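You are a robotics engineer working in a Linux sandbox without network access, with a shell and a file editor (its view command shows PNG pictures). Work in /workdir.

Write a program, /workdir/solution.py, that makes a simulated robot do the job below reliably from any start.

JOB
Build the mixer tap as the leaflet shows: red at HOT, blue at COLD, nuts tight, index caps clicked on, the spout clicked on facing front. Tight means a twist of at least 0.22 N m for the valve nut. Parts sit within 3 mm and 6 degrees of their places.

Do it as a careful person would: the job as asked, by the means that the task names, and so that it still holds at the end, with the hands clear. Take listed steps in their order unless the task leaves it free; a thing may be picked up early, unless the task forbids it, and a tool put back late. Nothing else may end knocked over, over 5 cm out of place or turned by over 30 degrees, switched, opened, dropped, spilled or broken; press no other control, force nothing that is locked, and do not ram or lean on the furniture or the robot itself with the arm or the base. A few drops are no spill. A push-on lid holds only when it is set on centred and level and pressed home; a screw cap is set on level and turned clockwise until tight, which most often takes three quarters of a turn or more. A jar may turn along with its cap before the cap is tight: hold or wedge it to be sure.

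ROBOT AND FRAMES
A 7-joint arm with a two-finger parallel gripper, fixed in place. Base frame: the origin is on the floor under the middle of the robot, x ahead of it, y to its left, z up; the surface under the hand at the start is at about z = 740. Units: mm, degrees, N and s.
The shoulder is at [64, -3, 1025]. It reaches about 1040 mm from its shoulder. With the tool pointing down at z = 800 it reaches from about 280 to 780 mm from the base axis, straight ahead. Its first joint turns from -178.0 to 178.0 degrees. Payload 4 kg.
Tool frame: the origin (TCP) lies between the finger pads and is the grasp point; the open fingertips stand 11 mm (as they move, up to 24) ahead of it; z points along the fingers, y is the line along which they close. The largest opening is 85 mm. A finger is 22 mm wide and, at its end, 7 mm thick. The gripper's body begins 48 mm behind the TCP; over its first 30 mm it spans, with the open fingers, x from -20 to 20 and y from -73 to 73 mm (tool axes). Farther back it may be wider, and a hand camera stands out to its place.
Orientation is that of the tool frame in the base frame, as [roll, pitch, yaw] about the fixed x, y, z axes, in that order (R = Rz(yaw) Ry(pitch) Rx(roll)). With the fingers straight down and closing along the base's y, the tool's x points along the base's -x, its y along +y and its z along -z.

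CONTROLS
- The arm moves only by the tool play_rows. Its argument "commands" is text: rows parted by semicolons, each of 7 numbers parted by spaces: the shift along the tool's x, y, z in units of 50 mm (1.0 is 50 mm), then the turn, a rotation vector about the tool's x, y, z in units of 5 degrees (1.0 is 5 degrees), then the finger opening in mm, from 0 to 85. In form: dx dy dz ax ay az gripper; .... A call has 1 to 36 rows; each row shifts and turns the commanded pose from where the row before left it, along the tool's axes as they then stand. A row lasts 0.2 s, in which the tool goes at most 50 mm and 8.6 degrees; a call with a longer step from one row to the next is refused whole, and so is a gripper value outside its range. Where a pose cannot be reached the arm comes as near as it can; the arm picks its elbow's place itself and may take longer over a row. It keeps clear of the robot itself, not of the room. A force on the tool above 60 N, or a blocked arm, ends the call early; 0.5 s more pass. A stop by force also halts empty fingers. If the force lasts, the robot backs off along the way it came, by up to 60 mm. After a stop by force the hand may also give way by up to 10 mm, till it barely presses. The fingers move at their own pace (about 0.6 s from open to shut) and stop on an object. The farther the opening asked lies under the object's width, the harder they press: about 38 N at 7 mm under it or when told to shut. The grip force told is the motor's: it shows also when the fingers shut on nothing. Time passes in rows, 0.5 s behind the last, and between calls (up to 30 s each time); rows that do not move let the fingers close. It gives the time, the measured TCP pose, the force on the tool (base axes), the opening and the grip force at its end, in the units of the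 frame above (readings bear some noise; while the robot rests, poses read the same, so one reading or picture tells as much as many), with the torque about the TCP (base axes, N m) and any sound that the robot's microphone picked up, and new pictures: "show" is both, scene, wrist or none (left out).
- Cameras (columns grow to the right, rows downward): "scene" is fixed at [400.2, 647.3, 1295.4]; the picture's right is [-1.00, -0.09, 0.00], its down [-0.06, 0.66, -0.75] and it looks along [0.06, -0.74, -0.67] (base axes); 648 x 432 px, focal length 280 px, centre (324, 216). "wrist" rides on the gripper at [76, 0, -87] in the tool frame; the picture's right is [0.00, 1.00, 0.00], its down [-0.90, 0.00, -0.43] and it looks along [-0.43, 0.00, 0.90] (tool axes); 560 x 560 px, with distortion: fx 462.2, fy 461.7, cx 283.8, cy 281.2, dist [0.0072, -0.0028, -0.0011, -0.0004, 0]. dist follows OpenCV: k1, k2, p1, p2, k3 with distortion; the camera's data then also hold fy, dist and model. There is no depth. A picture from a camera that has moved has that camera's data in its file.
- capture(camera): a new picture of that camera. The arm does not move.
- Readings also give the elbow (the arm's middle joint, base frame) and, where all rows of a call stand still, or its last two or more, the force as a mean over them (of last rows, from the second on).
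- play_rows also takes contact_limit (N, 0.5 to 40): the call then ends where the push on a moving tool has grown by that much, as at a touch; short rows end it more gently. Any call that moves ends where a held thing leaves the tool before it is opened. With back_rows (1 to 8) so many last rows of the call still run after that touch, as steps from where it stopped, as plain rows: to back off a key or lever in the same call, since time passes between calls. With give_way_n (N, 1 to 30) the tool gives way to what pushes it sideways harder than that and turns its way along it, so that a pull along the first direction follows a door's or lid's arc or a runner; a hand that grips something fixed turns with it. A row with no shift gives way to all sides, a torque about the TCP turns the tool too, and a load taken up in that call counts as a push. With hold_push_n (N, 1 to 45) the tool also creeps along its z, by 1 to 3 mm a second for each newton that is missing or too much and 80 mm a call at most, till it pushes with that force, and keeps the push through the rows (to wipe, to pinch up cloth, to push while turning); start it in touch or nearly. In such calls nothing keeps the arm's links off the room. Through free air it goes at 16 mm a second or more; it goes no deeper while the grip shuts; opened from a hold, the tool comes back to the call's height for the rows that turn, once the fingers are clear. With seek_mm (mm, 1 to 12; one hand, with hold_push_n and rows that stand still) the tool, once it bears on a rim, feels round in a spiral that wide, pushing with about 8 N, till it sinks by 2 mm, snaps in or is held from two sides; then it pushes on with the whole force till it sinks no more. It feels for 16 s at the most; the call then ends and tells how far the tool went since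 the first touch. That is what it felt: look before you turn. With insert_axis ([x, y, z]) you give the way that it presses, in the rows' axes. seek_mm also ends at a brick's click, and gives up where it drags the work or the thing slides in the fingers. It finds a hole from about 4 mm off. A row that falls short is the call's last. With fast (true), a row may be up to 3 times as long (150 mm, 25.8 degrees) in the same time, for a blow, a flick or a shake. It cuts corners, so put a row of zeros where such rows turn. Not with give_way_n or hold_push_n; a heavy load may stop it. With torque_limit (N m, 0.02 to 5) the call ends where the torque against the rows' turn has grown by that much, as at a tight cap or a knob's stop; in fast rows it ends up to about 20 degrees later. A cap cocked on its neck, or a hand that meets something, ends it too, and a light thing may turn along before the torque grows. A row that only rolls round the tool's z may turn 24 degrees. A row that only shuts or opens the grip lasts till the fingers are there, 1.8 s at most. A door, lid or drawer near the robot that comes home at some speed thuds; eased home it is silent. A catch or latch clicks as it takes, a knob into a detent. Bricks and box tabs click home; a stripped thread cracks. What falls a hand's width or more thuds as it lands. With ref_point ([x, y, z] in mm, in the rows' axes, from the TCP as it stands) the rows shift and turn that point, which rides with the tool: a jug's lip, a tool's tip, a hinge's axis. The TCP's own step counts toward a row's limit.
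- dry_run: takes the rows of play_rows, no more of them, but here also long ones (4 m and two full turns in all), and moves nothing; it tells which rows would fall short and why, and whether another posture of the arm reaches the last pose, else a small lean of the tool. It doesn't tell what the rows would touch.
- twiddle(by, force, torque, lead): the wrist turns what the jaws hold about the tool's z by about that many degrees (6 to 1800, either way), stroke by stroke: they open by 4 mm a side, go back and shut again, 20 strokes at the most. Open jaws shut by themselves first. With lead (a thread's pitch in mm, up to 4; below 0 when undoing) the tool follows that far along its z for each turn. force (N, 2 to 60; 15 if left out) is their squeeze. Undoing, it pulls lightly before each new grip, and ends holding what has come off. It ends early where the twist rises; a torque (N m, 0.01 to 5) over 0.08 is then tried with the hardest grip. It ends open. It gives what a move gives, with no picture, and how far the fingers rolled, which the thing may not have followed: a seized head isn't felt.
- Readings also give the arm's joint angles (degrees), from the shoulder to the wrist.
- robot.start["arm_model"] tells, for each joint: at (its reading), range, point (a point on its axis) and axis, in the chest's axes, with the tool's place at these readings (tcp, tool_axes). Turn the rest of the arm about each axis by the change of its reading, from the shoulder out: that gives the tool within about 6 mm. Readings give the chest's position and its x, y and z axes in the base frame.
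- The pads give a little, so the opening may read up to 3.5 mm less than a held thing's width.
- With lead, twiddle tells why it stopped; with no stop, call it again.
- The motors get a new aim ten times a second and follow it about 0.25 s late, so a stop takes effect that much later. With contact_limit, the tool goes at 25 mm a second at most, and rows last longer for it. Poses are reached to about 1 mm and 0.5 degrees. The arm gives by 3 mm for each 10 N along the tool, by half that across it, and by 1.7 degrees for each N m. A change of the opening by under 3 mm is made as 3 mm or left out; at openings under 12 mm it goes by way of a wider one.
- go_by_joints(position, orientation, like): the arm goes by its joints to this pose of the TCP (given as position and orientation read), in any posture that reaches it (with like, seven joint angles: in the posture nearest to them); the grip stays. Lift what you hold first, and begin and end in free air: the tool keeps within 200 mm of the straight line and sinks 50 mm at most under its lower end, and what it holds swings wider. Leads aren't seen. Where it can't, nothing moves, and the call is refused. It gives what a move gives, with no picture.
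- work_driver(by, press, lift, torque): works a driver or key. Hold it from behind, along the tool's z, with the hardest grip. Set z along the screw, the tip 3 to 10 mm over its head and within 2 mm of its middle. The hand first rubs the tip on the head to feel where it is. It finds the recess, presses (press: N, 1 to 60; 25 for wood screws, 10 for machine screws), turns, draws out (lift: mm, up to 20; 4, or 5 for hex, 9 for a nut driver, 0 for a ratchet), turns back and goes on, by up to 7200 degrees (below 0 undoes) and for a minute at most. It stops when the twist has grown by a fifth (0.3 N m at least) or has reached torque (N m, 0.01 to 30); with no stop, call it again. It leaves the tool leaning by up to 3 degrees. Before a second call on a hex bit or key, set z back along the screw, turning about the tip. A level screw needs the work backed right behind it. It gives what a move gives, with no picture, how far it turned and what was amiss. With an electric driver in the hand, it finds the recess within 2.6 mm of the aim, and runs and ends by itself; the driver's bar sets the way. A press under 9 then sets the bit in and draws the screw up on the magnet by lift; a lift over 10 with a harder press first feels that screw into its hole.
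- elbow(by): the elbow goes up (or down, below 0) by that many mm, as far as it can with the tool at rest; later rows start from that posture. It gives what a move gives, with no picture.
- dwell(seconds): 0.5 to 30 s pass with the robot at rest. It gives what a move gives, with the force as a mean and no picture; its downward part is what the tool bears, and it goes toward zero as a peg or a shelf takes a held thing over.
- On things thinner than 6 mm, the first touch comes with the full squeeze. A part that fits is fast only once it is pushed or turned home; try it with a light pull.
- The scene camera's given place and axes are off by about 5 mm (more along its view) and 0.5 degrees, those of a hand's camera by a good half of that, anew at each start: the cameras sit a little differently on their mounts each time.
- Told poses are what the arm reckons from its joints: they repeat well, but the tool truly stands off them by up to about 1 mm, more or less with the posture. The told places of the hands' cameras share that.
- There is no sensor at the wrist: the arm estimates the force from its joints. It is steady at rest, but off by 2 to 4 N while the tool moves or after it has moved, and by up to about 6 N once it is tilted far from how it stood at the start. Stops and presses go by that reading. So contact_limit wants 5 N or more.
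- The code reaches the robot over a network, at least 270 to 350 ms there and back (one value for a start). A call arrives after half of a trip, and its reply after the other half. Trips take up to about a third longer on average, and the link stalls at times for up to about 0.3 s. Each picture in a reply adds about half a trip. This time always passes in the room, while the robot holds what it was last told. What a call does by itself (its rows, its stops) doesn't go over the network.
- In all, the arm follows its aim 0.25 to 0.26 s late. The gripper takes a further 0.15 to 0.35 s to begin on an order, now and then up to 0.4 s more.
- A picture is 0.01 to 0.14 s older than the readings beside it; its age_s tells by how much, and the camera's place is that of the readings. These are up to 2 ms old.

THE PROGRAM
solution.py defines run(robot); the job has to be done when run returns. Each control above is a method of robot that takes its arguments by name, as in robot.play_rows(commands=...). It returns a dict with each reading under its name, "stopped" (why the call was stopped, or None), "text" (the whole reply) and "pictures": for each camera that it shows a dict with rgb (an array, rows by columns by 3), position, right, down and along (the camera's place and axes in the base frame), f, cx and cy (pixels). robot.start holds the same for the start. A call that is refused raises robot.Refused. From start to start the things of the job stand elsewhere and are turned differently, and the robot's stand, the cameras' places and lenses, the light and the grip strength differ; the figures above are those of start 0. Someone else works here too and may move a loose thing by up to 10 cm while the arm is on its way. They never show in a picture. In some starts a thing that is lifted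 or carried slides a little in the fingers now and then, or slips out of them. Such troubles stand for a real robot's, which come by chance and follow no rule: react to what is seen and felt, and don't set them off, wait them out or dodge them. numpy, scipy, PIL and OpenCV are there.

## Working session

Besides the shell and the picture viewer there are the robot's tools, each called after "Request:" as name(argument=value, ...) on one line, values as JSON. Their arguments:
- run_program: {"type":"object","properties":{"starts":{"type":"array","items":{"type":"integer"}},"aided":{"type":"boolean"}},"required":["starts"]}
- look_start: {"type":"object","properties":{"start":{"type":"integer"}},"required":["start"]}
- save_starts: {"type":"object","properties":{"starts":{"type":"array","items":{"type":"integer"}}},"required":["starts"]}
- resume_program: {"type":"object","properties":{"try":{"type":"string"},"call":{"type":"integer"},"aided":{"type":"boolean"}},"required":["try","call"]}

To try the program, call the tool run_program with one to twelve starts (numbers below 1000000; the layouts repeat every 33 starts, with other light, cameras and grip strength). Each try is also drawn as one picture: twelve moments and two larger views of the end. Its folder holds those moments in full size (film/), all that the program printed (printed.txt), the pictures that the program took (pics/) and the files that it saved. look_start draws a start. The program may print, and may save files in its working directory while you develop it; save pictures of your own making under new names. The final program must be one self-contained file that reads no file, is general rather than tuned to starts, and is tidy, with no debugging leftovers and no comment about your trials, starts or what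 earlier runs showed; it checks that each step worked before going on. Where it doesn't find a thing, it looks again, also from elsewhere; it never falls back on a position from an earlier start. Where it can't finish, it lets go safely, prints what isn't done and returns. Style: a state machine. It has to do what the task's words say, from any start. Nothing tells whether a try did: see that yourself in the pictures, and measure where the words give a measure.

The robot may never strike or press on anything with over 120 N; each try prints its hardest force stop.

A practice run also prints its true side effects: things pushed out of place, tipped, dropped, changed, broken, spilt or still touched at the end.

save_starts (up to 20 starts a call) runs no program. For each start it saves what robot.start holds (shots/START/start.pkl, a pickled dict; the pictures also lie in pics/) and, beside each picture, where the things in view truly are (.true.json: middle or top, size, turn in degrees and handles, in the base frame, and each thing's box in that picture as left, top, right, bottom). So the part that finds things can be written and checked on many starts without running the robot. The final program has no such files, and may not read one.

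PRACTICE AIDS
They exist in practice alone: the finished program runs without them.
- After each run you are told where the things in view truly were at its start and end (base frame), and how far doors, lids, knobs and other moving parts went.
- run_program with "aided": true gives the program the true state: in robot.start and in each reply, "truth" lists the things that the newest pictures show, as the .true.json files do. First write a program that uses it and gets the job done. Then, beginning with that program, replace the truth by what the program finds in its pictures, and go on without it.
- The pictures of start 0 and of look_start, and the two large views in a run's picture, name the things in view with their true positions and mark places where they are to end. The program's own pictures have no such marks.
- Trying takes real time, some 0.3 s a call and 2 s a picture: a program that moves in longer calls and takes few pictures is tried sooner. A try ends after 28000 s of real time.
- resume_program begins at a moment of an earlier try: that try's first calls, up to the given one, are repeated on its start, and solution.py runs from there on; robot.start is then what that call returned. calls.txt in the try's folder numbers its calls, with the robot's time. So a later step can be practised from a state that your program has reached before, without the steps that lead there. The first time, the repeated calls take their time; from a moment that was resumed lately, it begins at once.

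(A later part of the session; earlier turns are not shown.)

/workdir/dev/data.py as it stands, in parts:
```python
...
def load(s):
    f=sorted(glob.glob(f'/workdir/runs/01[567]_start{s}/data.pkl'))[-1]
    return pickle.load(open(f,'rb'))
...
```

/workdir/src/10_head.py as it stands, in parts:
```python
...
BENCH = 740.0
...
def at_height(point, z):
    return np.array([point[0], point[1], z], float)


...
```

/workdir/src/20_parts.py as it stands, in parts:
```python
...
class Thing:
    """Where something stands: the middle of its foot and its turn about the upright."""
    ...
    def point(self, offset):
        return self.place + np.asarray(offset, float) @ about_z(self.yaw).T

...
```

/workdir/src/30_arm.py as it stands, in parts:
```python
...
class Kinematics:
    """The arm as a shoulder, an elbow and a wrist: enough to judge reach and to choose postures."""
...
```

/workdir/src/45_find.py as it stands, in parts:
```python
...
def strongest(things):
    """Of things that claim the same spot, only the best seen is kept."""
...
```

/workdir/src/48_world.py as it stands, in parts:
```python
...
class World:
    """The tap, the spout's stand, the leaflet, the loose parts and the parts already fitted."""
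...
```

```bash
cd /workdir; cat src/40_eye.py src/45_find.py
```

```text
# ---------------------------------------------------------------- pictures

EDGE_FLOOR = 0.035      # a change of log brightness per mm below which an edge counts for little


class View:
    """A picture of the hand camera, with the lens's distortion taken out and the fingers masked."""

    def __init__(self, picture, pose, gap, mount):
        self.lens = np.array([[picture["f"], 0, picture["cx"]],
                              [0, picture.get("fy", picture["f"]), picture["cy"]], [0, 0, 1]])
        rgb = np.asarray(picture["rgb"], np.float32)
        self.size = rgb.shape[1::-1]
        maps = cv2.initUndistortRectifyMap(self.lens, np.array(picture.get("dist", [0.0] * 5), float),
                                           None, self.lens, self.size, cv2.CV_32FC1)
        rgb = cv2.remap(rgb, *maps, cv2.INTER_CUBIC, borderMode=cv2.BORDER_REPLICATE)
        self.light = np.log(cv2.GaussianBlur(np.maximum(rgb, 0), (0, 0), 0.7) + 20)
        u, _, v = np.linalg.svd(np.array([picture[k] for k in ("right", "down", "along")], float))
        self.told = np.array(picture["position"], float), u @ v
        self.remount(mount)
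        self.clear = np.zeros(rgb.shape[:2], np.uint8)
        self.clear[3:-3, 3:-3] = 1
        spheres = hand_spheres(gap)
        for side in (-1, 1):
            finger = spheres[(side * spheres[:, 1] > 0) & (spheres[:, 2] > -52)]
            corners = finger[:, None, :3] + finger[:, None, 3:] * np.vstack([np.eye(3), -np.eye(3)])
            self.hide(corners.reshape(-1, 3) @ pose[1].T + pose[0], 27)

    def remount(self, mount):
        """Corrects the told camera pose by a shift and a turn in the camera's own axes."""
        self.position = self.told[0] + mount[:3] @ self.told[1]
        self.axes = turn(mount[3:]) @ self.told[1]

    def project(self, points):
        local = (points - self.position) @ (self.lens @ self.axes).T
        return local[..., :2] / np.maximum(local[..., 2:], 1.0)

    def sample(self, image, pixels):
        """The image's values at the pixels; zero outside the picture."""
        flat = pixels.reshape(-1, 2).astype(np.float32)
        padded = np.resize(flat, (-(-len(flat) // 1024), 1024, 2))
        values = cv2.remap(image, padded, None, cv2.INTER_LINEAR)
        return values.reshape(-1, *image.shape[2:])[:len(flat)].reshape(pixels.shape[:-1] + image.shape[2:])

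    def hide(self, points, margin=7):
        """Masks the outline of a convex body."""
        hull = cv2.convexHull(np.clip(self.project(points), -3000, 3000).round().astype(np.int32))
        cv2.fillConvexPoly(self.clear, hull, 0)
        cv2.polylines(self.clear, [hull], True, 0, margin)

    def middle(self):
        """The point of the bench in the middle of the picture."""
        return self.position + self.axes[2] * (BENCH - self.position[2]) / self.axes[2, 2]

    def level(self, image, centre, half):
        """The image on the level plane through `centre`: a square of 1 mm cells, x along its rows."""
        corner = centre - [half, half, 0] - self.position
        to_picture = self.lens @ self.axes @ np.column_stack([[1, 0, 0], [0, 1, 0], corner])
        return cv2.warpPerspective(image, to_picture, (2 * half + 1,) * 2,
                                   flags=cv2.INTER_LINEAR | cv2.WARP_INVERSE_MAP)


class Patch:
    """A square of the bench in one view. It scores where level circles lie, whatever their contrast."""

    def __init__(self, view, centre, half):
        self.view, self.centre, self.half = view, at_height(centre, BENCH), int(half)
        pixels_per_mm = view.lens[0, 0] / np.linalg.norm(self.centre - view.position)
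        self.light = cv2.GaussianBlur(view.light, (0, 0), max(0.3, 0.45 * (pixels_per_mm - 1)))
        self.levels = {}

    def at(self, offset):
        """Edge directions (as doubled angles, weighted up to 1) and colours on a shifted level."""
        key = tuple(np.round(offset, 1))
        if key not in self.levels:
            light = self.view.level(self.light, self.centre + offset, self.half)
            clear = self.view.level(self.view.clear, self.centre + offset, self.half)
            clear = cv2.erode(clear, np.ones((3, 3), np.uint8))
            dx, dy = (cv2.Sobel(light, cv2.CV_32F, *order, scale=1 / 8) for order in ((1, 0), (0, 1)))
            xx, yy, xy = (cv2.transform(a * b, np.ones((1, 3))) for a, b in ((dx, dx), (dy, dy), (dx, dy)))
            strongest = cv2.dilate(xx + yy, np.ones((5, 5), np.uint8))
            weight = clear / (np.sqrt((xx + yy) * strongest) + EDGE_FLOOR ** 2)
            self.levels[key] = (xx - yy) * weight, 2 * xy * weight, light, clear
        return self.levels[key]

    @staticmethod
    def ring(inner, outer):
        """Weights that sum to 1 over a ring, and the angle of each cell."""
        n = int(outer + 2)
        y, x = np.mgrid[-n:n + 1, -n:n + 1]
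        weight = np.clip(np.minimum(np.hypot(x, y) - inner, outer - np.hypot(x, y)) + 1, 0, 1)
        return weight / weight.sum(), np.arctan2(y, x)

    @staticmethod
    def match(image, kernel):
        return cv2.filter2D(image.astype(np.float32), -1, kernel, borderType=cv2.BORDER_CONSTANT)

    def rim(self, offset, radius):
        cosine, sine = self.at(offset)[:2]
        weight, angle = self.ring(radius, radius)
        return self.match(cosine, weight * np.cos(2 * angle)) + self.match(sine, weight * np.sin(2 * angle))

    def rims(self, rims, yaw=0.0):
        """Mean score of rims (x, y, height, radius) of a thing that is turned by yaw."""
        scores = [self.rim(about_z(yaw) @ rim[:3], rim[3]) for rim in np.array(rims, float)]
        return np.mean([(score + cv2.dilate(score, np.ones((3, 3), np.uint8))) / 2 for score in scores], axis=0)

    def tint(self, colour, height, inner, outer):
        """The share of a ring that has this colour."""
        light, clear = self.at([0, 0, height])[2:]
        return self.match(tinted(light, colour) * clear, self.ring(inner, outer)[0])

    def spokes(self, height, inner, outer):
        """How strongly four spokes show; a complex score whose phase is four times their direction."""
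        cosine, sine = self.at([0, 0, height])[:2]
        weight, angle = self.ring(inner, outer)
        total = 0
        for part, wave in ((1, np.cos(4 * angle)), (1j, np.sin(4 * angle))):
            total = total - part * (self.match(cosine, weight * wave * np.cos(2 * angle))
                                    + self.match(sine, weight * wave * np.sin(2 * angle)))
        return total

    def peaks(self, score, least):
        """(score, cell, place on the bench) of the local maxima, best first."""
        rows, columns = np.nonzero((score >= least) & (score == cv2.dilate(score, np.ones((15, 15), np.uint8))))
        found = [(float(score[r, c]), (r, c), self.centre + [c - self.half, r - self.half, 0])
                 for r, c in zip(rows, columns)]
        return sorted(found, key=lambda peak: -peak[0])


def tinted(light, colour):
    """How surely each pixel is red or blue, from 0 to 1."""
    red, green, blue = np.moveaxis(light, -1, 0)
    excess = red - 2 * green + blue - 0.15 if colour == "red" else blue - red - 0.1
    if colour == "red":
        excess = np.minimum(excess, red - green - 0.15)
    return np.clip(excess / 0.15, 0, 1)


def rim_points(rims):
    """Points round rims (x, y, height, radius), and the outward direction at each."""
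    points, outward = [], []
    for x, y, height, radius in rims:
        angles = np.linspace(0, 2 * np.pi, int(np.clip(4 * radius, 24, 64)), endpoint=False)
        outward.append(np.column_stack([np.cos(angles), np.sin(angles), 0 * angles]))
        points.append([x, y, height] + radius * outward[-1])
    return np.vstack(points), np.vstack(outward)


def find_edges(view, points, outward, reach):
    """The strongest edge within `reach` mm across a rim at each point: its pixel, normal and weight."""
    pixels = view.project(points)
    tangent = view.project(points + np.cross(UP, outward)) - pixels
    normal = unit(tangent[:, ::-1] * [1, -1])
    scale = view.lens[0, 0] / np.linalg.norm(points.mean(0) - view.position)
    steps = np.arange(-1, 1.01, 1 / 12) * (max(reach * scale, 1.5) + 0.5)
    across = pixels[:, None] + steps[:, None] * normal[:, None]

    def slope(direction):
        ahead, behind = (view.sample(view.light, across + k * direction[:, None]) for k in (0.7, -0.7))
        return np.sum((ahead - behind) ** 2, axis=-1)

    strength = np.sqrt(np.maximum(slope(normal) - slope(unit(tangent)), 0))
    best = np.clip(strength.argmax(1), 1, len(steps) - 2)
    before, peak, after = (strength[np.arange(len(best)), best + k] for k in (-1, 0, 1))
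    shift = steps[best] + (steps[1] - steps[0]) * np.clip(
        (before - after) / np.minimum(2 * (before - 2 * peak + after), -1e-6), -1, 1)
    seen = view.sample(view.clear, across).min(1) * (peak >= np.maximum(before, after))
    return pixels + shift[:, None] * normal, normal, seen * np.clip(peak / 0.15, 0, 1) ** 2


def adjust(views, model, guess, spread, reaches=(3.0, 1.5, 1.0, 0.7)):
    """Fits parameters so that a model's rims lie on the edges in the views.

    model(parameters, view) gives the rims' points and outward directions; `spread` says how far
    each parameter may be off its guess. Returns them and the share of the points that found an edge.
    """
    guess, spread = np.array(guess, float), np.array(spread, float)
    best = guess
    for reach in reaches:
        edges = [find_edges(view, *model(best, view), reach) for view in views]

        def misses(parameters):
            return [np.sum((view.project(model(parameters, view)[0]) - pixels) * normal, axis=1)
                    for view, (pixels, normal, _) in zip(views, edges)]

        weights = np.concatenate([weight for _, _, weight in edges])
        best = least_squares(lambda x: np.r_[np.concatenate(misses(x)) * weights, 0.3 * (x - guess) / spread],
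                             best, loss="cauchy", f_scale=0.4 + 0.3 * reach, x_scale=spread, max_nfev=8).x
    return best, float(np.mean(weights * (np.abs(np.concatenate(misses(best))) < 1.2)))


# ---------------------------------------------------------------- finding things in pictures

SURE = 0.42     # least score of a sighting


def part_scores(patch, kind, foot=0.0):
    """How well each cell of a patch shows a part of this kind standing upright: 0 to 1."""
    cues = [patch.rims([rim]) for rim in kind.level_rims(foot)]
    top = foot + kind.rims[0][0]
    if kind is HANDLE:
        cues = [(cues[0] + cues[1]) / 2, np.minimum(6 * np.abs(patch.spokes(foot + 15, 14, 24)), 1)]
    elif kind in (RED_VALVE, BLUE_VALVE):
        cues.append(np.minimum(1.4 * patch.tint(kind.colour, top, 6.5, 9.5), 1))
    elif kind.colour:
        cues.append(patch.tint(kind.colour, top, 0, 6) ** 3 * (1 - 4 * patch.tint(kind.colour, top, 11.5, 13)))
    else:
        cues = [cues[0] * (0.6 + 0.4 * cues[1])]
    return np.prod(np.maximum(cues, 0), axis=0) ** (1 / len(cues))


def strongest(things):
    """Of things that claim the same spot, only the best seen is kept."""
    kept = []
    for thing in sorted(things, key=lambda t: -t.score):
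        if all(apart(thing.place, k.place) > 0.75 * (thing.kind.shape[0][0] + k.kind.shape[0][0]) for k in kept):
            kept.append(thing)
    return kept


def find_parts(view, half):
    """The small parts that stand on the bench in a view, each to about a millimetre."""
    patch = Patch(view, view.middle(), half)
    found = strongest([Thing(place, 0.0, kind, score) for kind in SMALL_KINDS
                       for score, _, place in patch.peaks(part_scores(patch, kind), SURE)])
    for part in found:
        if part.kind is HANDLE:
            part.yaw = handle_yaw(view, part.place)
    return found


def handle_yaw(view, foot):
    spokes = Patch(view, foot, 30).spokes(foot[2] - BENCH + 15, 14, 24)
    return float(np.degrees(np.angle(spokes[30, 30])) / 4)


def locate(view, thing, rims, spread=(3, 3, 0.01)):
    """The thing's place, refined on its rims, and the share of them that shows there."""
    points, outward = rim_points(rims)
    points, outward = thing.point(points), outward @ about_z(thing.yaw).T
    shift, share = adjust([view], lambda x, _: (points + x, outward), np.zeros(3), spread)
    return thing.place + shift, share


def find_tap(view):
    """The tap's plate and the side (+1 left, -1 right) of its HOT socket, or None."""
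    patch = Patch(view, view.middle(), 340)
    sockets = [place for _, _, place in patch.peaks(patch.rims(SOCKET_RIMS), 0.3)[:8]]
    for first, second in itertools.combinations(sockets, 2):
        if abs(apart(first, second) - 2 * SOCKET_Y) > 6:
            continue
        middle, across = (first + second) / 2, bearing(first - second) + 90
        tap = Thing(middle, wrap(across - bearing(middle), 180) + bearing(middle))
        for hot in (1, -1):
            shares = []
            for colour, side in (("red", hot), ("blue", -hot)):
                label = tap.point([(LABEL[0] + x, side * SOCKET_Y + y, LABEL[1])
                                   for x in range(-8, 9, 2) for y in range(-18, 19, 2)])
                shares.append(tinted(view.sample(view.light, view.project(label)), colour).mean())
            if min(shares) > 0.2:
                return tap, hot
    return None


def find_stand(views, tap):
    """The spout on its stand behind the tap, or None. Its y axis points to the outlet."""
    found = []
    for view in views:
        patch = Patch(view, tap.point([150, 0, 0]), 260)
        for yaw in (tap.yaw, tap.yaw + 180):
            found += [Thing(place, yaw, SPOUT, score)
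                      for score, _, place in patch.peaks(patch.rims(STAND_RIMS, yaw), SURE)
                      if tap.local(place)[0] > 70]
    return max(found, key=lambda thing: thing.score, default=None)


def find_leaflet(views, tap):
    """The middle of the leaflet's lower edge and the way it leans, or None. Paper is greyer than wood."""
    front = tap.point([(x, y, 0) for x in range(-200, -70, 10) for y in range(-200, 201, 10)])
    maps = []
    for view in views:
        warmth = cv2.blur(view.light[..., 0] - view.light[..., 2], (5, 5))
        maps.append((warmth, view.project(front)))
    wood = np.median(np.concatenate([view.sample(warmth, pixels)[view.sample(view.clear, pixels) > 0]
                                     for view, (warmth, pixels) in zip(views, maps)]))
    paper = [np.clip((wood - 0.14 - warmth) / 0.06, -1, 1) * view.clear for view, (warmth, _) in zip(views, maps)]
    half = LEAFLET_WIDTH / 2
    outline = ([((LEAFLET_SLOPE * 15, y, 15), (-15, y, 0)) for y in np.linspace(15 - half, half - 15, 12)]
               + [((LEAFLET_SLOPE * z, side * (half - 12), z), (LEAFLET_SLOPE * z, side * (half + 12), z))
                  for side in (-1, 1) for z in (15, 40, 65, 90)])
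    inside, outside = np.array(outline, float).transpose(1, 0, 2)

    def best_fit(xs, ys, yaws):
        places = tap.point([(x, y, 0) for x in xs for y in ys])
        fits = []
        for yaw in yaws:
            within, without = (places[:, None] + points @ about_z(yaw).T for points in (inside, outside))
            score = sum((view.sample(image, view.project(within)) - view.sample(image, view.project(without)))
                        .mean(1) for view, image in zip(views, paper))
            near = score >= score.max() - 0.03
            fits.append(Thing(places[near].mean(0), yaw, score=score.max()))
        return max(fits, key=lambda thing: thing.score)

    rough = best_fit(np.arange(0, 420, 14), np.arange(-600, 601, 14), tap.yaw + np.arange(-30, 31, 4))
    x, y, _ = tap.local(rough.place)
    steps = np.arange(-21, 22, 3)
    leaflet = best_fit(x + steps, y + steps, rough.yaw + np.arange(-4, 4.1, 1))
    return leaflet if leaflet.score > 1 else None


def calibrate(views, tap):
    """Fits the camera's mount and the tap's place together. Returns the mount, the tap and the fit's share."""
    points, outward = rim_points(BODY_RIMS)

    def model(x, view):
        view.remount(x[4:])
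        rotation = about_z(x[3])
        return points @ rotation.T + x[:3], outward @ rotation.T

    x, share = adjust(views, model, [*tap.place, tap.yaw] + [0] * 6, [3, 3, 1, 1, 3, 3, 3, 0.3, 0.3, 0.3],
                      (7, 6, 5, 4, 3, 2, 1.5, 1, 0.7))
    return x[4:], Thing(x[:3], x[3]), share
```

```bash
cd /workdir; cat src/48_world.py src/50_plan.py; cat dev/t_plan.py dev/data.py
```

```text
# ---------------------------------------------------------------- what is known of the bench

class World:
    """The tap, the spout's stand, the leaflet, the loose parts and the parts already fitted."""

    def __init__(self):
        self.tap = self.stand = self.leaflet = None
        self.hot_side = 1
        self.loose = []
        self.fitted = []

    def station(self, name, height=0.0):
        side = {"hot": self.hot_side, "middle": 0, "cold": -self.hot_side}[name]
        return self.tap.point([0, side * SOCKET_Y, height])

    def columns(self, without=None):
        """Everything that stands on the bench, as columns in the base frame."""
        fixed = ((self.tap, BODY_COLUMNS), (self.stand, STAND_COLUMNS), (self.leaflet, LEAFLET_COLUMNS))
        groups = [thing.columns(columns) for thing, columns in fixed if thing]
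        groups += [part.columns(part_columns(part.kind)) for part in self.loose + self.fitted if part is not without]
        return np.vstack(groups + [[(0, 0, 1500, 0, BENCH - 100)]])

    def around(self, part):
        """The columns but for a part and what it sits on, which the fingers are made to pass closely."""
        columns = self.columns(without=part)
        under = (np.hypot(*(columns[:, :2] - part.place[:2]).T) < 2) | (
            (columns[:, 4] < part.place[2]) & (columns[:, 4] > BENCH + 20) & (columns[:, 2] < 14))
        return columns[~under]

    def open_bench(self, place):
        """Whether a loose part can stand here: not on the plate, the stand or the leaflet."""
        taken = ((self.tap, (-60, -155), (60, 155)), (self.stand, (-30, -30), (30, 150)),
                 (self.leaflet, (0, -LEAFLET_WIDTH / 2), (400, LEAFLET_WIDTH / 2)))
        return not any(thing and np.all((thing.local(place)[:2] > low) & (thing.local(place)[:2] < high))
                       for thing, low, high in taken)

    def sightings(self, view, half=340):
        """The loose parts in a view. The tap and the leaflet's drawings are masked first."""
        for name in ("hot", "middle", "cold"):
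            view.hide(self.station(name) + rim_points([(0, 0, 13, 26), (0, 0, 90, 26), (0, 0, 120, 12)])[0])
        if self.leaflet:
            view.hide(self.leaflet.point([(LEAFLET_SLOPE * z + 10, side * (LEAFLET_WIDTH / 2 - 10), z)
                                          for z in (0, min(LEAFLET_HEIGHT, 0.6 * (view.position[2] - BENCH)))
                                          for side in (-1, 1)]))
        return [part for part in find_parts(view, half) if self.open_bench(part.place)]

    def take_stock(self, views):
        """Replaces the small loose parts by those in these views."""
        seen = [part for view in views for part in self.sightings(view)]
        support = [sum(other.score for other in seen if other.kind is part.kind and apart(other.place, part.place) < 6)
                   for part in seen]
        for part, total in zip(seen, support):
            part.score += 0.2 * (total - part.score)
        self.loose = strongest(seen) + [part for part in self.loose if part.kind is SPOUT]

    def update(self, view, half):
        """Adds what a view shows; a part that it should show and does not is doubted, then forgotten."""
        seen = self.sightings(view, half)
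        for part in self.loose:
            outline = part.point(rim_points(part.kind.level_rims())[0])
            if part.kind is not SPOUT and view.sample(view.clear, view.project(outline)).all():
                part.score = 0.4 * min(part.score, 1)
        self.loose = [part for part in strongest(self.loose + seen) if part.score > 0.17]
        return [part for part in seen if part in self.loose]


# ---------------------------------------------------------------- choosing poses and paths

LOOK_BACK = 75.0        # the hand looks at a part from this far behind the grasp
LEANS = (0, 4, 8, 12, 16, 20, 25, 30, 35, 40, 45, 50)
SPOUT_LEAN = 50


@dataclass
class Hold:
    """How a part sits in the hand: the hand's lean, and the part's foot in the tool frame."""
    kind: Kind
    lean: float
    foot: np.ndarray

    @classmethod
    def planned(cls, kind, lean):
        """The lowest corner of the fingertips stays at the kind's height, whatever the lean."""
        up = attitude(0, lean).T @ UP
        if kind is SPOUT:
            return cls(kind, lean, -kind.tips * up)
        back = 0 if kind is HANDLE else min(6, lean / 3)
        on_axis = np.array([-back, 0, fingertip(kind.width)])
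        return cls(kind, lean, on_axis - (kind.tips + (PAD_WIDTH / 2 - back) * up[0]) * up)

    def pose(self, foot, heading):
        """The hand's pose that has the part standing upright on this foot."""
        rotation = attitude(heading, self.lean)
        return foot - rotation @ self.foot, rotation

    def spheres(self):
        """The part as spheres in the tool frame."""
        balls = [(x, y, z, radius) for x, y, radius, foot, top in part_columns(self.kind)
                 for z in np.linspace(foot + min(radius, 12), max(top - radius, foot + 12), 4)]
        balls = np.array(balls, float)
        return np.column_stack([self.foot + balls[:, :3] @ attitude(0, self.lean), balls[:, 3]])


@dataclass
class Access:
    """A way to a part: the hold, the hand's heading, and how far along that heading it comes down."""
    cost: float
    hold: Hold
    heading: float
    slide: float


def backed(pose, distance):
    return pose[0] - distance * pose[1][:, 2], pose[1]


def lifted(pose, distance):
    return pose[0] + distance * UP, pose[1]


def open_for(kind):
    return max(kind.width + 14, 30)


class Planner:
    """Chooses poses that the arm reaches and paths that keep clear of what stands on the bench."""

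    def __init__(self, arm, world):
        self.arm, self.world = arm, world

    def reaches(self, *poses):
        return all(self.arm.joints(pose) is not None for pose in poses)

    def view(self, target, distance, slant=0.0, heading=None):
        """A pose whose camera looks at the target, `slant` degrees from straight down or more."""
        heading = self.arm.azimuth(target) if heading is None else heading
        for angle in np.arange(slant, 45, 3):
            rotation = attitude(heading, CAMERA_LEAN + angle)
            pose = target - distance * attitude(heading, angle)[:, 2] - rotation @ CAMERA_AT, rotation
            if self.reaches(pose):
                return pose
        return None

    def headings(self, thing):
        """The headings from which a part can be gripped: a handle only between its arms."""
        if thing.kind is HANDLE:
            return thing.yaw + np.arange(45, 360, 90)
        return self.arm.azimuth(thing.place) + np.arange(-130, 131, 10)

    def gate(self, pose, heading, slide):
        """Where the hand comes down before it slides to a pose."""
        return self.arm.eased((pose[0] + about_z(heading) @ [slide, 0, 6], pose[1])) if slide else pose

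    def access(self, hold, thing, slides=(0,)):
        """The best way for the open hand to a part and up again, or None.

        Where something overhangs the part, the hand comes down beside it and slides in.
        """
        spheres, columns = hand_spheres(open_for(hold.kind)), self.world.around(thing)
        best = None
        for heading, slide in itertools.product(self.headings(thing), slides):
            pose = hold.pose(thing.place, heading)
            if not self.reaches(pose):
                continue
            gate = self.gate(pose, heading, slide)
            look, high = (gate and self.arm.eased(move(gate, LOOK_BACK)) for move in (backed, lifted))
            if not (look and high):
                continue
            room = clearance(line(gate, pose, 10) + line(gate, look, 12) + line(gate, high, 12), spheres, columns)
            if room < 4:
                continue
            sight = np.linspace(look[0] + look[1] @ CAMERA_AT, thing.place + hold.kind.height * UP, 12)[:-3]
            hidden = clearance([(np.zeros(3), np.eye(3))], np.column_stack([sight, np.full(9, 10)]), columns) < 0
            aside = abs(wrap(heading - self.arm.azimuth(thing.place)))
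            cost = 0.6 * hold.lean + 300 / min(room, 25) + 30 * hidden + 0.03 * aside + 0.3 * abs(slide)
            if not best or cost < best.cost:
                best = Access(cost, hold, heading, slide)
        return best

    def placing(self, hold, station):
        """The best way to set a held part on its place, or None."""
        return self.access(hold, Thing(self.world.station(station, hold.kind.seat), self.world.tap.yaw, hold.kind))

    def grasp(self, part, station):
        """The best grasp from which the part can also be fitted, or None."""
        best = None
        for slides in ((0,), (-40, -20, 20, 40)):
            for lean in LEANS:
                if best and best.cost < 0.6 * lean + 17 + 20 * any(slides):
                    break
                taking = self.access(Hold.planned(part.kind, lean), part, slides)
                if taking and (not best or taking.cost < best.cost) and self.placing(taking.hold, station):
                    best = taking
        return best

    def route(self, start, joints, goal, spheres):
        """The lowest clear way: straight up to one pose, by the joints to another, straight down."""
        columns = self.world.columns()
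        lofty = np.vstack([columns, (0, 0, 1500, 0, BENCH + RED_VALVE.height)])
        least = min(3, clearance([start, goal], spheres, columns) - 1)
        for height in np.r_[0, BENCH + np.arange(100, 421, 30)]:
            up, down = (pose if pose[0][2] >= height else self.arm.eased(lifted(pose, height - pose[0][2]))
                        for pose in (start, goal))
            if up is None or down is None:
                continue
            swing = self.arm.swing(up, joints if up is start else self.arm.joints(up), down, self.arm.joints(down))
            if (clearance(swing, spheres, lofty) >= 14
                    and clearance(line(start, up, 12) + line(down, goal, 12), spheres, columns) >= least):
                return up, swing, down
        raise Trouble("there is no clear way for the hand")

    def nut_stroke(self, foot):
        """The heading at which a clockwise stroke on a nut begins, and the stroke's length."""
        hold, spheres = Hold.planned(NUT, 0), hand_spheres(NUT.width + 12)
        columns = self.world.around(Thing(foot))
        offsets = np.arange(135, -136, -15)
        poses = [hold.pose(foot, self.arm.azimuth(foot) + offset) for offset in offsets]
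        free = [self.reaches(pose, lifted(pose, 60)) and clearance([pose], spheres, columns) > 6 for pose in poses]
        runs = [(n, -abs(offsets[i] + offsets[i + n]), i) for n in range(3, 13) for i in range(len(offsets) - n)
                if all(free[i:i + n + 1])]
        if not runs:
            raise Trouble("there is no room to turn the nut")
        n, _, first = max(runs)
        return self.arm.azimuth(foot) + offsets[first], 15 * n
import sys,time,glob; sys.path.insert(0,'dev')
exec(''.join(open(f).read() for f in sorted(glob.glob('src/[1-5]*.py'))))
from data import *
from multiprocessing import Pool
def one(s):
    d=load(s); st=pickle.load(open(f'shots/{s-33}/start.pkl','rb')); arm=Kinematics(st); t0=time.time()
    w=World(); w.tap=Thing(d['B'],d['yaw']); w.stand=Thing(w.tap.point([125,-125,0]),d['yaw'])
    L=[t for t in d['T'] if t['name']=='leaflet'][0]; w.leaflet=Thing(Thing(at_height(L['centre'],BENCH),L['yaw']+90).point([-96,0,0]),L['yaw']+90)
    K={k.name:k for k in SMALL_KINDS}
    w.loose=strongest([Thing(at_height(t['centre'],BENCH),t['yaw'],K[t['name']],1) for t in d['T'] if t['name'] in K])+[Thing(w.stand.point([0,0,12]),d['yaw'],SPOUT)]
    P=Planner(arm,w); o=[s]; cur=P.view(w.tap.place,450)
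    for kind,stn in STEPS[:-1]:
        c=[(g,p) for p in w.loose if p.kind is kind for g in [P.grasp(p,stn)] if g]
        if not c: o.append(f'NONE:{kind.name}'); continue
        g,p=min(c,key=lambda x:x[0].cost); hold,hd=g.hold,g.heading
        pose0=hold.pose(p.place,hd); pose=P.gate(pose0,hd,g.slide); look=arm.eased(backed(pose,75)); room=clearance([pose0]+line(pose,look,15)+line(pose,arm.eased(lifted(pose,75)),12),hand_spheres(open_for(kind)),w.around(p))
        try: r1=P.route(cur,arm.joints(cur),look,hand_spheres(open_for(kind)))
        except Trouble: o.append('NOROUTE1')
        w.loose.remove(p); g2=P.placing(hold,stn); c2,h2=g2.cost-.6*hold.lean,g2.heading
        top=max(c[4] for c in w.columns() if apart(c,w.station(stn))<2)
        hov=hold.pose(at_height(w.station(stn),top+16),h2); a=arm.eased(lifted(pose,40))
        try: r2=P.route(a,arm.joints(a),hov,np.vstack([hand_spheres(kind.width),hold.spheres()]))
        except Trouble: o.append('NOROUTE2')
        w.fitted.append(Thing(w.station(stn,kind.seat),d['yaw'],kind)); cur=backed(hold.pose(w.station(stn,kind.seat),h2),75)
        o.append(f'{hold.lean}'+(f'!{room:.0f}' if room<10 else '')+(f's{g.slide}' if g.slide else '')+(f'?{c2:.0f}' if c2>30 else ''))
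    return o+[round(time.time()-t0)]
with Pool(2) as p:
    for o in p.imap(one,STARTS): print(*o)
import pickle,glob,re,numpy as np
def load(s):
    f=sorted(glob.glob(f'/workdir/runs/01[567]_start{s}/data.pkl'))[-1]
    return pickle.load(open(f,'rb'))
STARTS=range(33,66)
```

```bash
cd /workdir; cat > dev/t_hard.py <<'EOF'
import sys,time,glob; sys.path.insert(0,'dev')
exec(''.join(open(f).read() for f in sorted(glob.glob('src/[1-5]*.py'))))
from data import *
def world(s):
    d=load(s); st=pickle.load(open(f'shots/{s-33}/start.pkl','rb')); arm=Kinematics(st)
    w=World(); w.tap=Thing(d['B'],d['yaw']); w.stand=Thing(w.tap.point([125,-125,0]),d['yaw'])
    L=[t for t in d['T'] if t['name']=='leaflet'][0]; w.leaflet=Thing(Thing(at_height(L['centre'],BENCH),L['yaw']+90).point([-96,0,0]),L['yaw']+90)
    K={k.name:k for k in SMALL_KINDS}
    w.loose=strongest([Thing(at_height(t['centre'],BENCH),t['yaw'],K[t['name']],1) for t in d['T'] if t['name'] in K])+[Thing(w.stand.point([0,0,12]),d['yaw'],SPOUT)]
    return d,arm,w
if __name__=='__main__':
  for s in (44,57,41):
    d,arm,w=world(s)
    print(s,'tap',w.tap.place.round(),w.tap.yaw,'stand',w.stand.place.round(),'leaflet',w.leaflet.place.round(),round(w.leaflet.yaw))
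    for p in w.loose: print('   ',p.kind.name,p.place.round(),round(p.yaw))
EOF
python dev/t_hard.py; ls shots/11 shots/11/pics shots/24/pics; ls runs | tail -40 | tr '\n' ' '
```

```text
44 tap [600.  70. 740.] 0.0 stand [725. -55. 740.] leaflet [784. 311. 740.] 3
    red valve [683. 216. 740.] -24
    valve shroud [718. 394. 740.] -2
    cross handle [397.  43. 740.] 159
    blue valve [447. 116. 740.] -157
    valve shroud [789.  14. 740.] -122
    cross handle [ 494. -104.  740.] 116
    bearing ring [601. 434. 740.] 79
    spout collar [ 677. -271.  740.] -59
    valve nut [646. 281. 740.] -104
    red index cap [524. 337. 740.] -85
    valve nut [ 608. -153.  740.] 159
    blue index cap [ 563. -240.  740.] 115
    spout [725. -55. 752.] 0
57 tap [600. -30. 740.] 0.0 stand [ 725. -155.  740.] leaflet [749. 269. 740.] 3
    red valve [573. 348. 740.] -73
    valve shroud [442. 249. 740.] -122
    cross handle [676. 164. 740.] -2
    blue valve [741.  23. 740.] 87
    valve shroud [ 767. -308.  740.] -129
    cross handle [ 543. -422.  740.] 56
    bearing ring [677.  84. 740.] -19
    spout collar [ 647. -336.  740.] -109
    valve nut [599. 173. 740.] -84
    red index cap [423. 160. 740.] -95
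    valve nut [ 511. -210.  740.] 76
    blue index cap [ 587. -316.  740.] 73
    spout [ 725. -155.  752.] 0
41 tap [600. -80. 740.] 0.0 stand [ 725. -205.  740.] leaflet [785. 174. 740.] -4
    red valve [547. 104. 740.] 72
    valve shroud [497. 296. 740.] 103
    cross handle [697.  39. 740.] -146
    blue valve [454. -14. 740.] 169
    valve shroud [ 471. -199.  740.] 99
    cross handle [ 560. -407.  740.] 136
    bearing ring [703. -43. 740.] -118
    spout collar [ 348. -214.  740.] -110
    valve nut [635. 128. 740.] 37
    red index cap [612. 229. 740.] -106
    valve nut [ 661. -303.  740.] -64
    blue index cap [ 446. -311.  740.] -106
    spout [ 725. -205.  752.] 0
shots/11:
pics
start.pkl

shots/11/pics:
000_scene.json
000_scene.png
000_scene.true.json
000_wrist.json
000_wrist.png
000_wrist.true.json

shots/24/pics:
000_scene.json
000_scene.png
000_scene.true.json
000_wrist.json
000_wrist.png
000_wrist.true.json
010_start0 011_start0 012_start0 013_start0 014_start1 014_start6 015_start33 015_start34 015_start35 015_start36 015_start37 015_start38 015_start39 015_start40 015_start41 015_start42 015_start43 016_start44 016_start45 016_start46 016_start47 016_start48 016_start49 016_start50 016_start51 016_start52 016_start53 016_start54 017_start55 017_start56 017_start57 017_start58 017_start59 017_start60 017_start61 017_start62 017_start63 017_start64 017_start65 018_start0 
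```

```bash
cd /workdir; python - <<'EOF'
import sys; sys.path.insert(0,'dev')
from data import *
import cv2, numpy as np
ims=[]
for s in (44,57):
    d=load(s)
    print([ (x['tag'], np.round(x['pose'][0])) for x in d['shots']])
    ims.append(np.hstack([x['pic']['rgb'] for x in d['shots'] if x['tag']=='survey'][3:6]))
cv2.imwrite('view/hard.png',np.vstack(ims)[...,::-1])
EOF
```

```text
[('first', array([ 301.,  426., 1079.])), ('survey', array([ 448.,  378., 1079.])), ('survey', array([ 439.,   64., 1079.])), ('survey', array([ 443., -244., 1078.])), ('survey', array([ 721., -249., 1079.])), ('survey', array([ 718.,   67., 1079.])), ('survey', array([ 723.,  385., 1078.])), ('body', array([600.,  70., 950.])), ('body', array([600.,  70., 950.])), ('body', array([600., 160., 900.])), ('body', array([540.,  70., 930.])), ('body', array([600.,  70., 950.])), ('body', array([600., -20., 900.])), ('stand', array([620.,   4., 950.])), ('stand', array([664., -56., 874.]))]
[('first', array([ 481., -248., 1079.])), ('survey', array([ 444.,  282., 1079.])), ('survey', array([ 438.,  -28., 1079.])), ('survey', array([ 446., -340., 1079.])), ('survey', array([ 722., -345., 1078.])), ('survey', array([ 719.,  -28., 1079.])), ('survey', array([ 721.,  287., 1079.])), ('body', array([601., -30., 950.])), ('body', array([601., -30., 950.])), ('body', array([600.,  61., 900.])), ('body', array([540., -30., 931.])), ('body', array([600., -30., 951.])), ('body', array([ 600., -121.,  900.])), ('stand', array([620., -96., 950.])), ('stand', array([ 663., -156.,  874.]))]
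```

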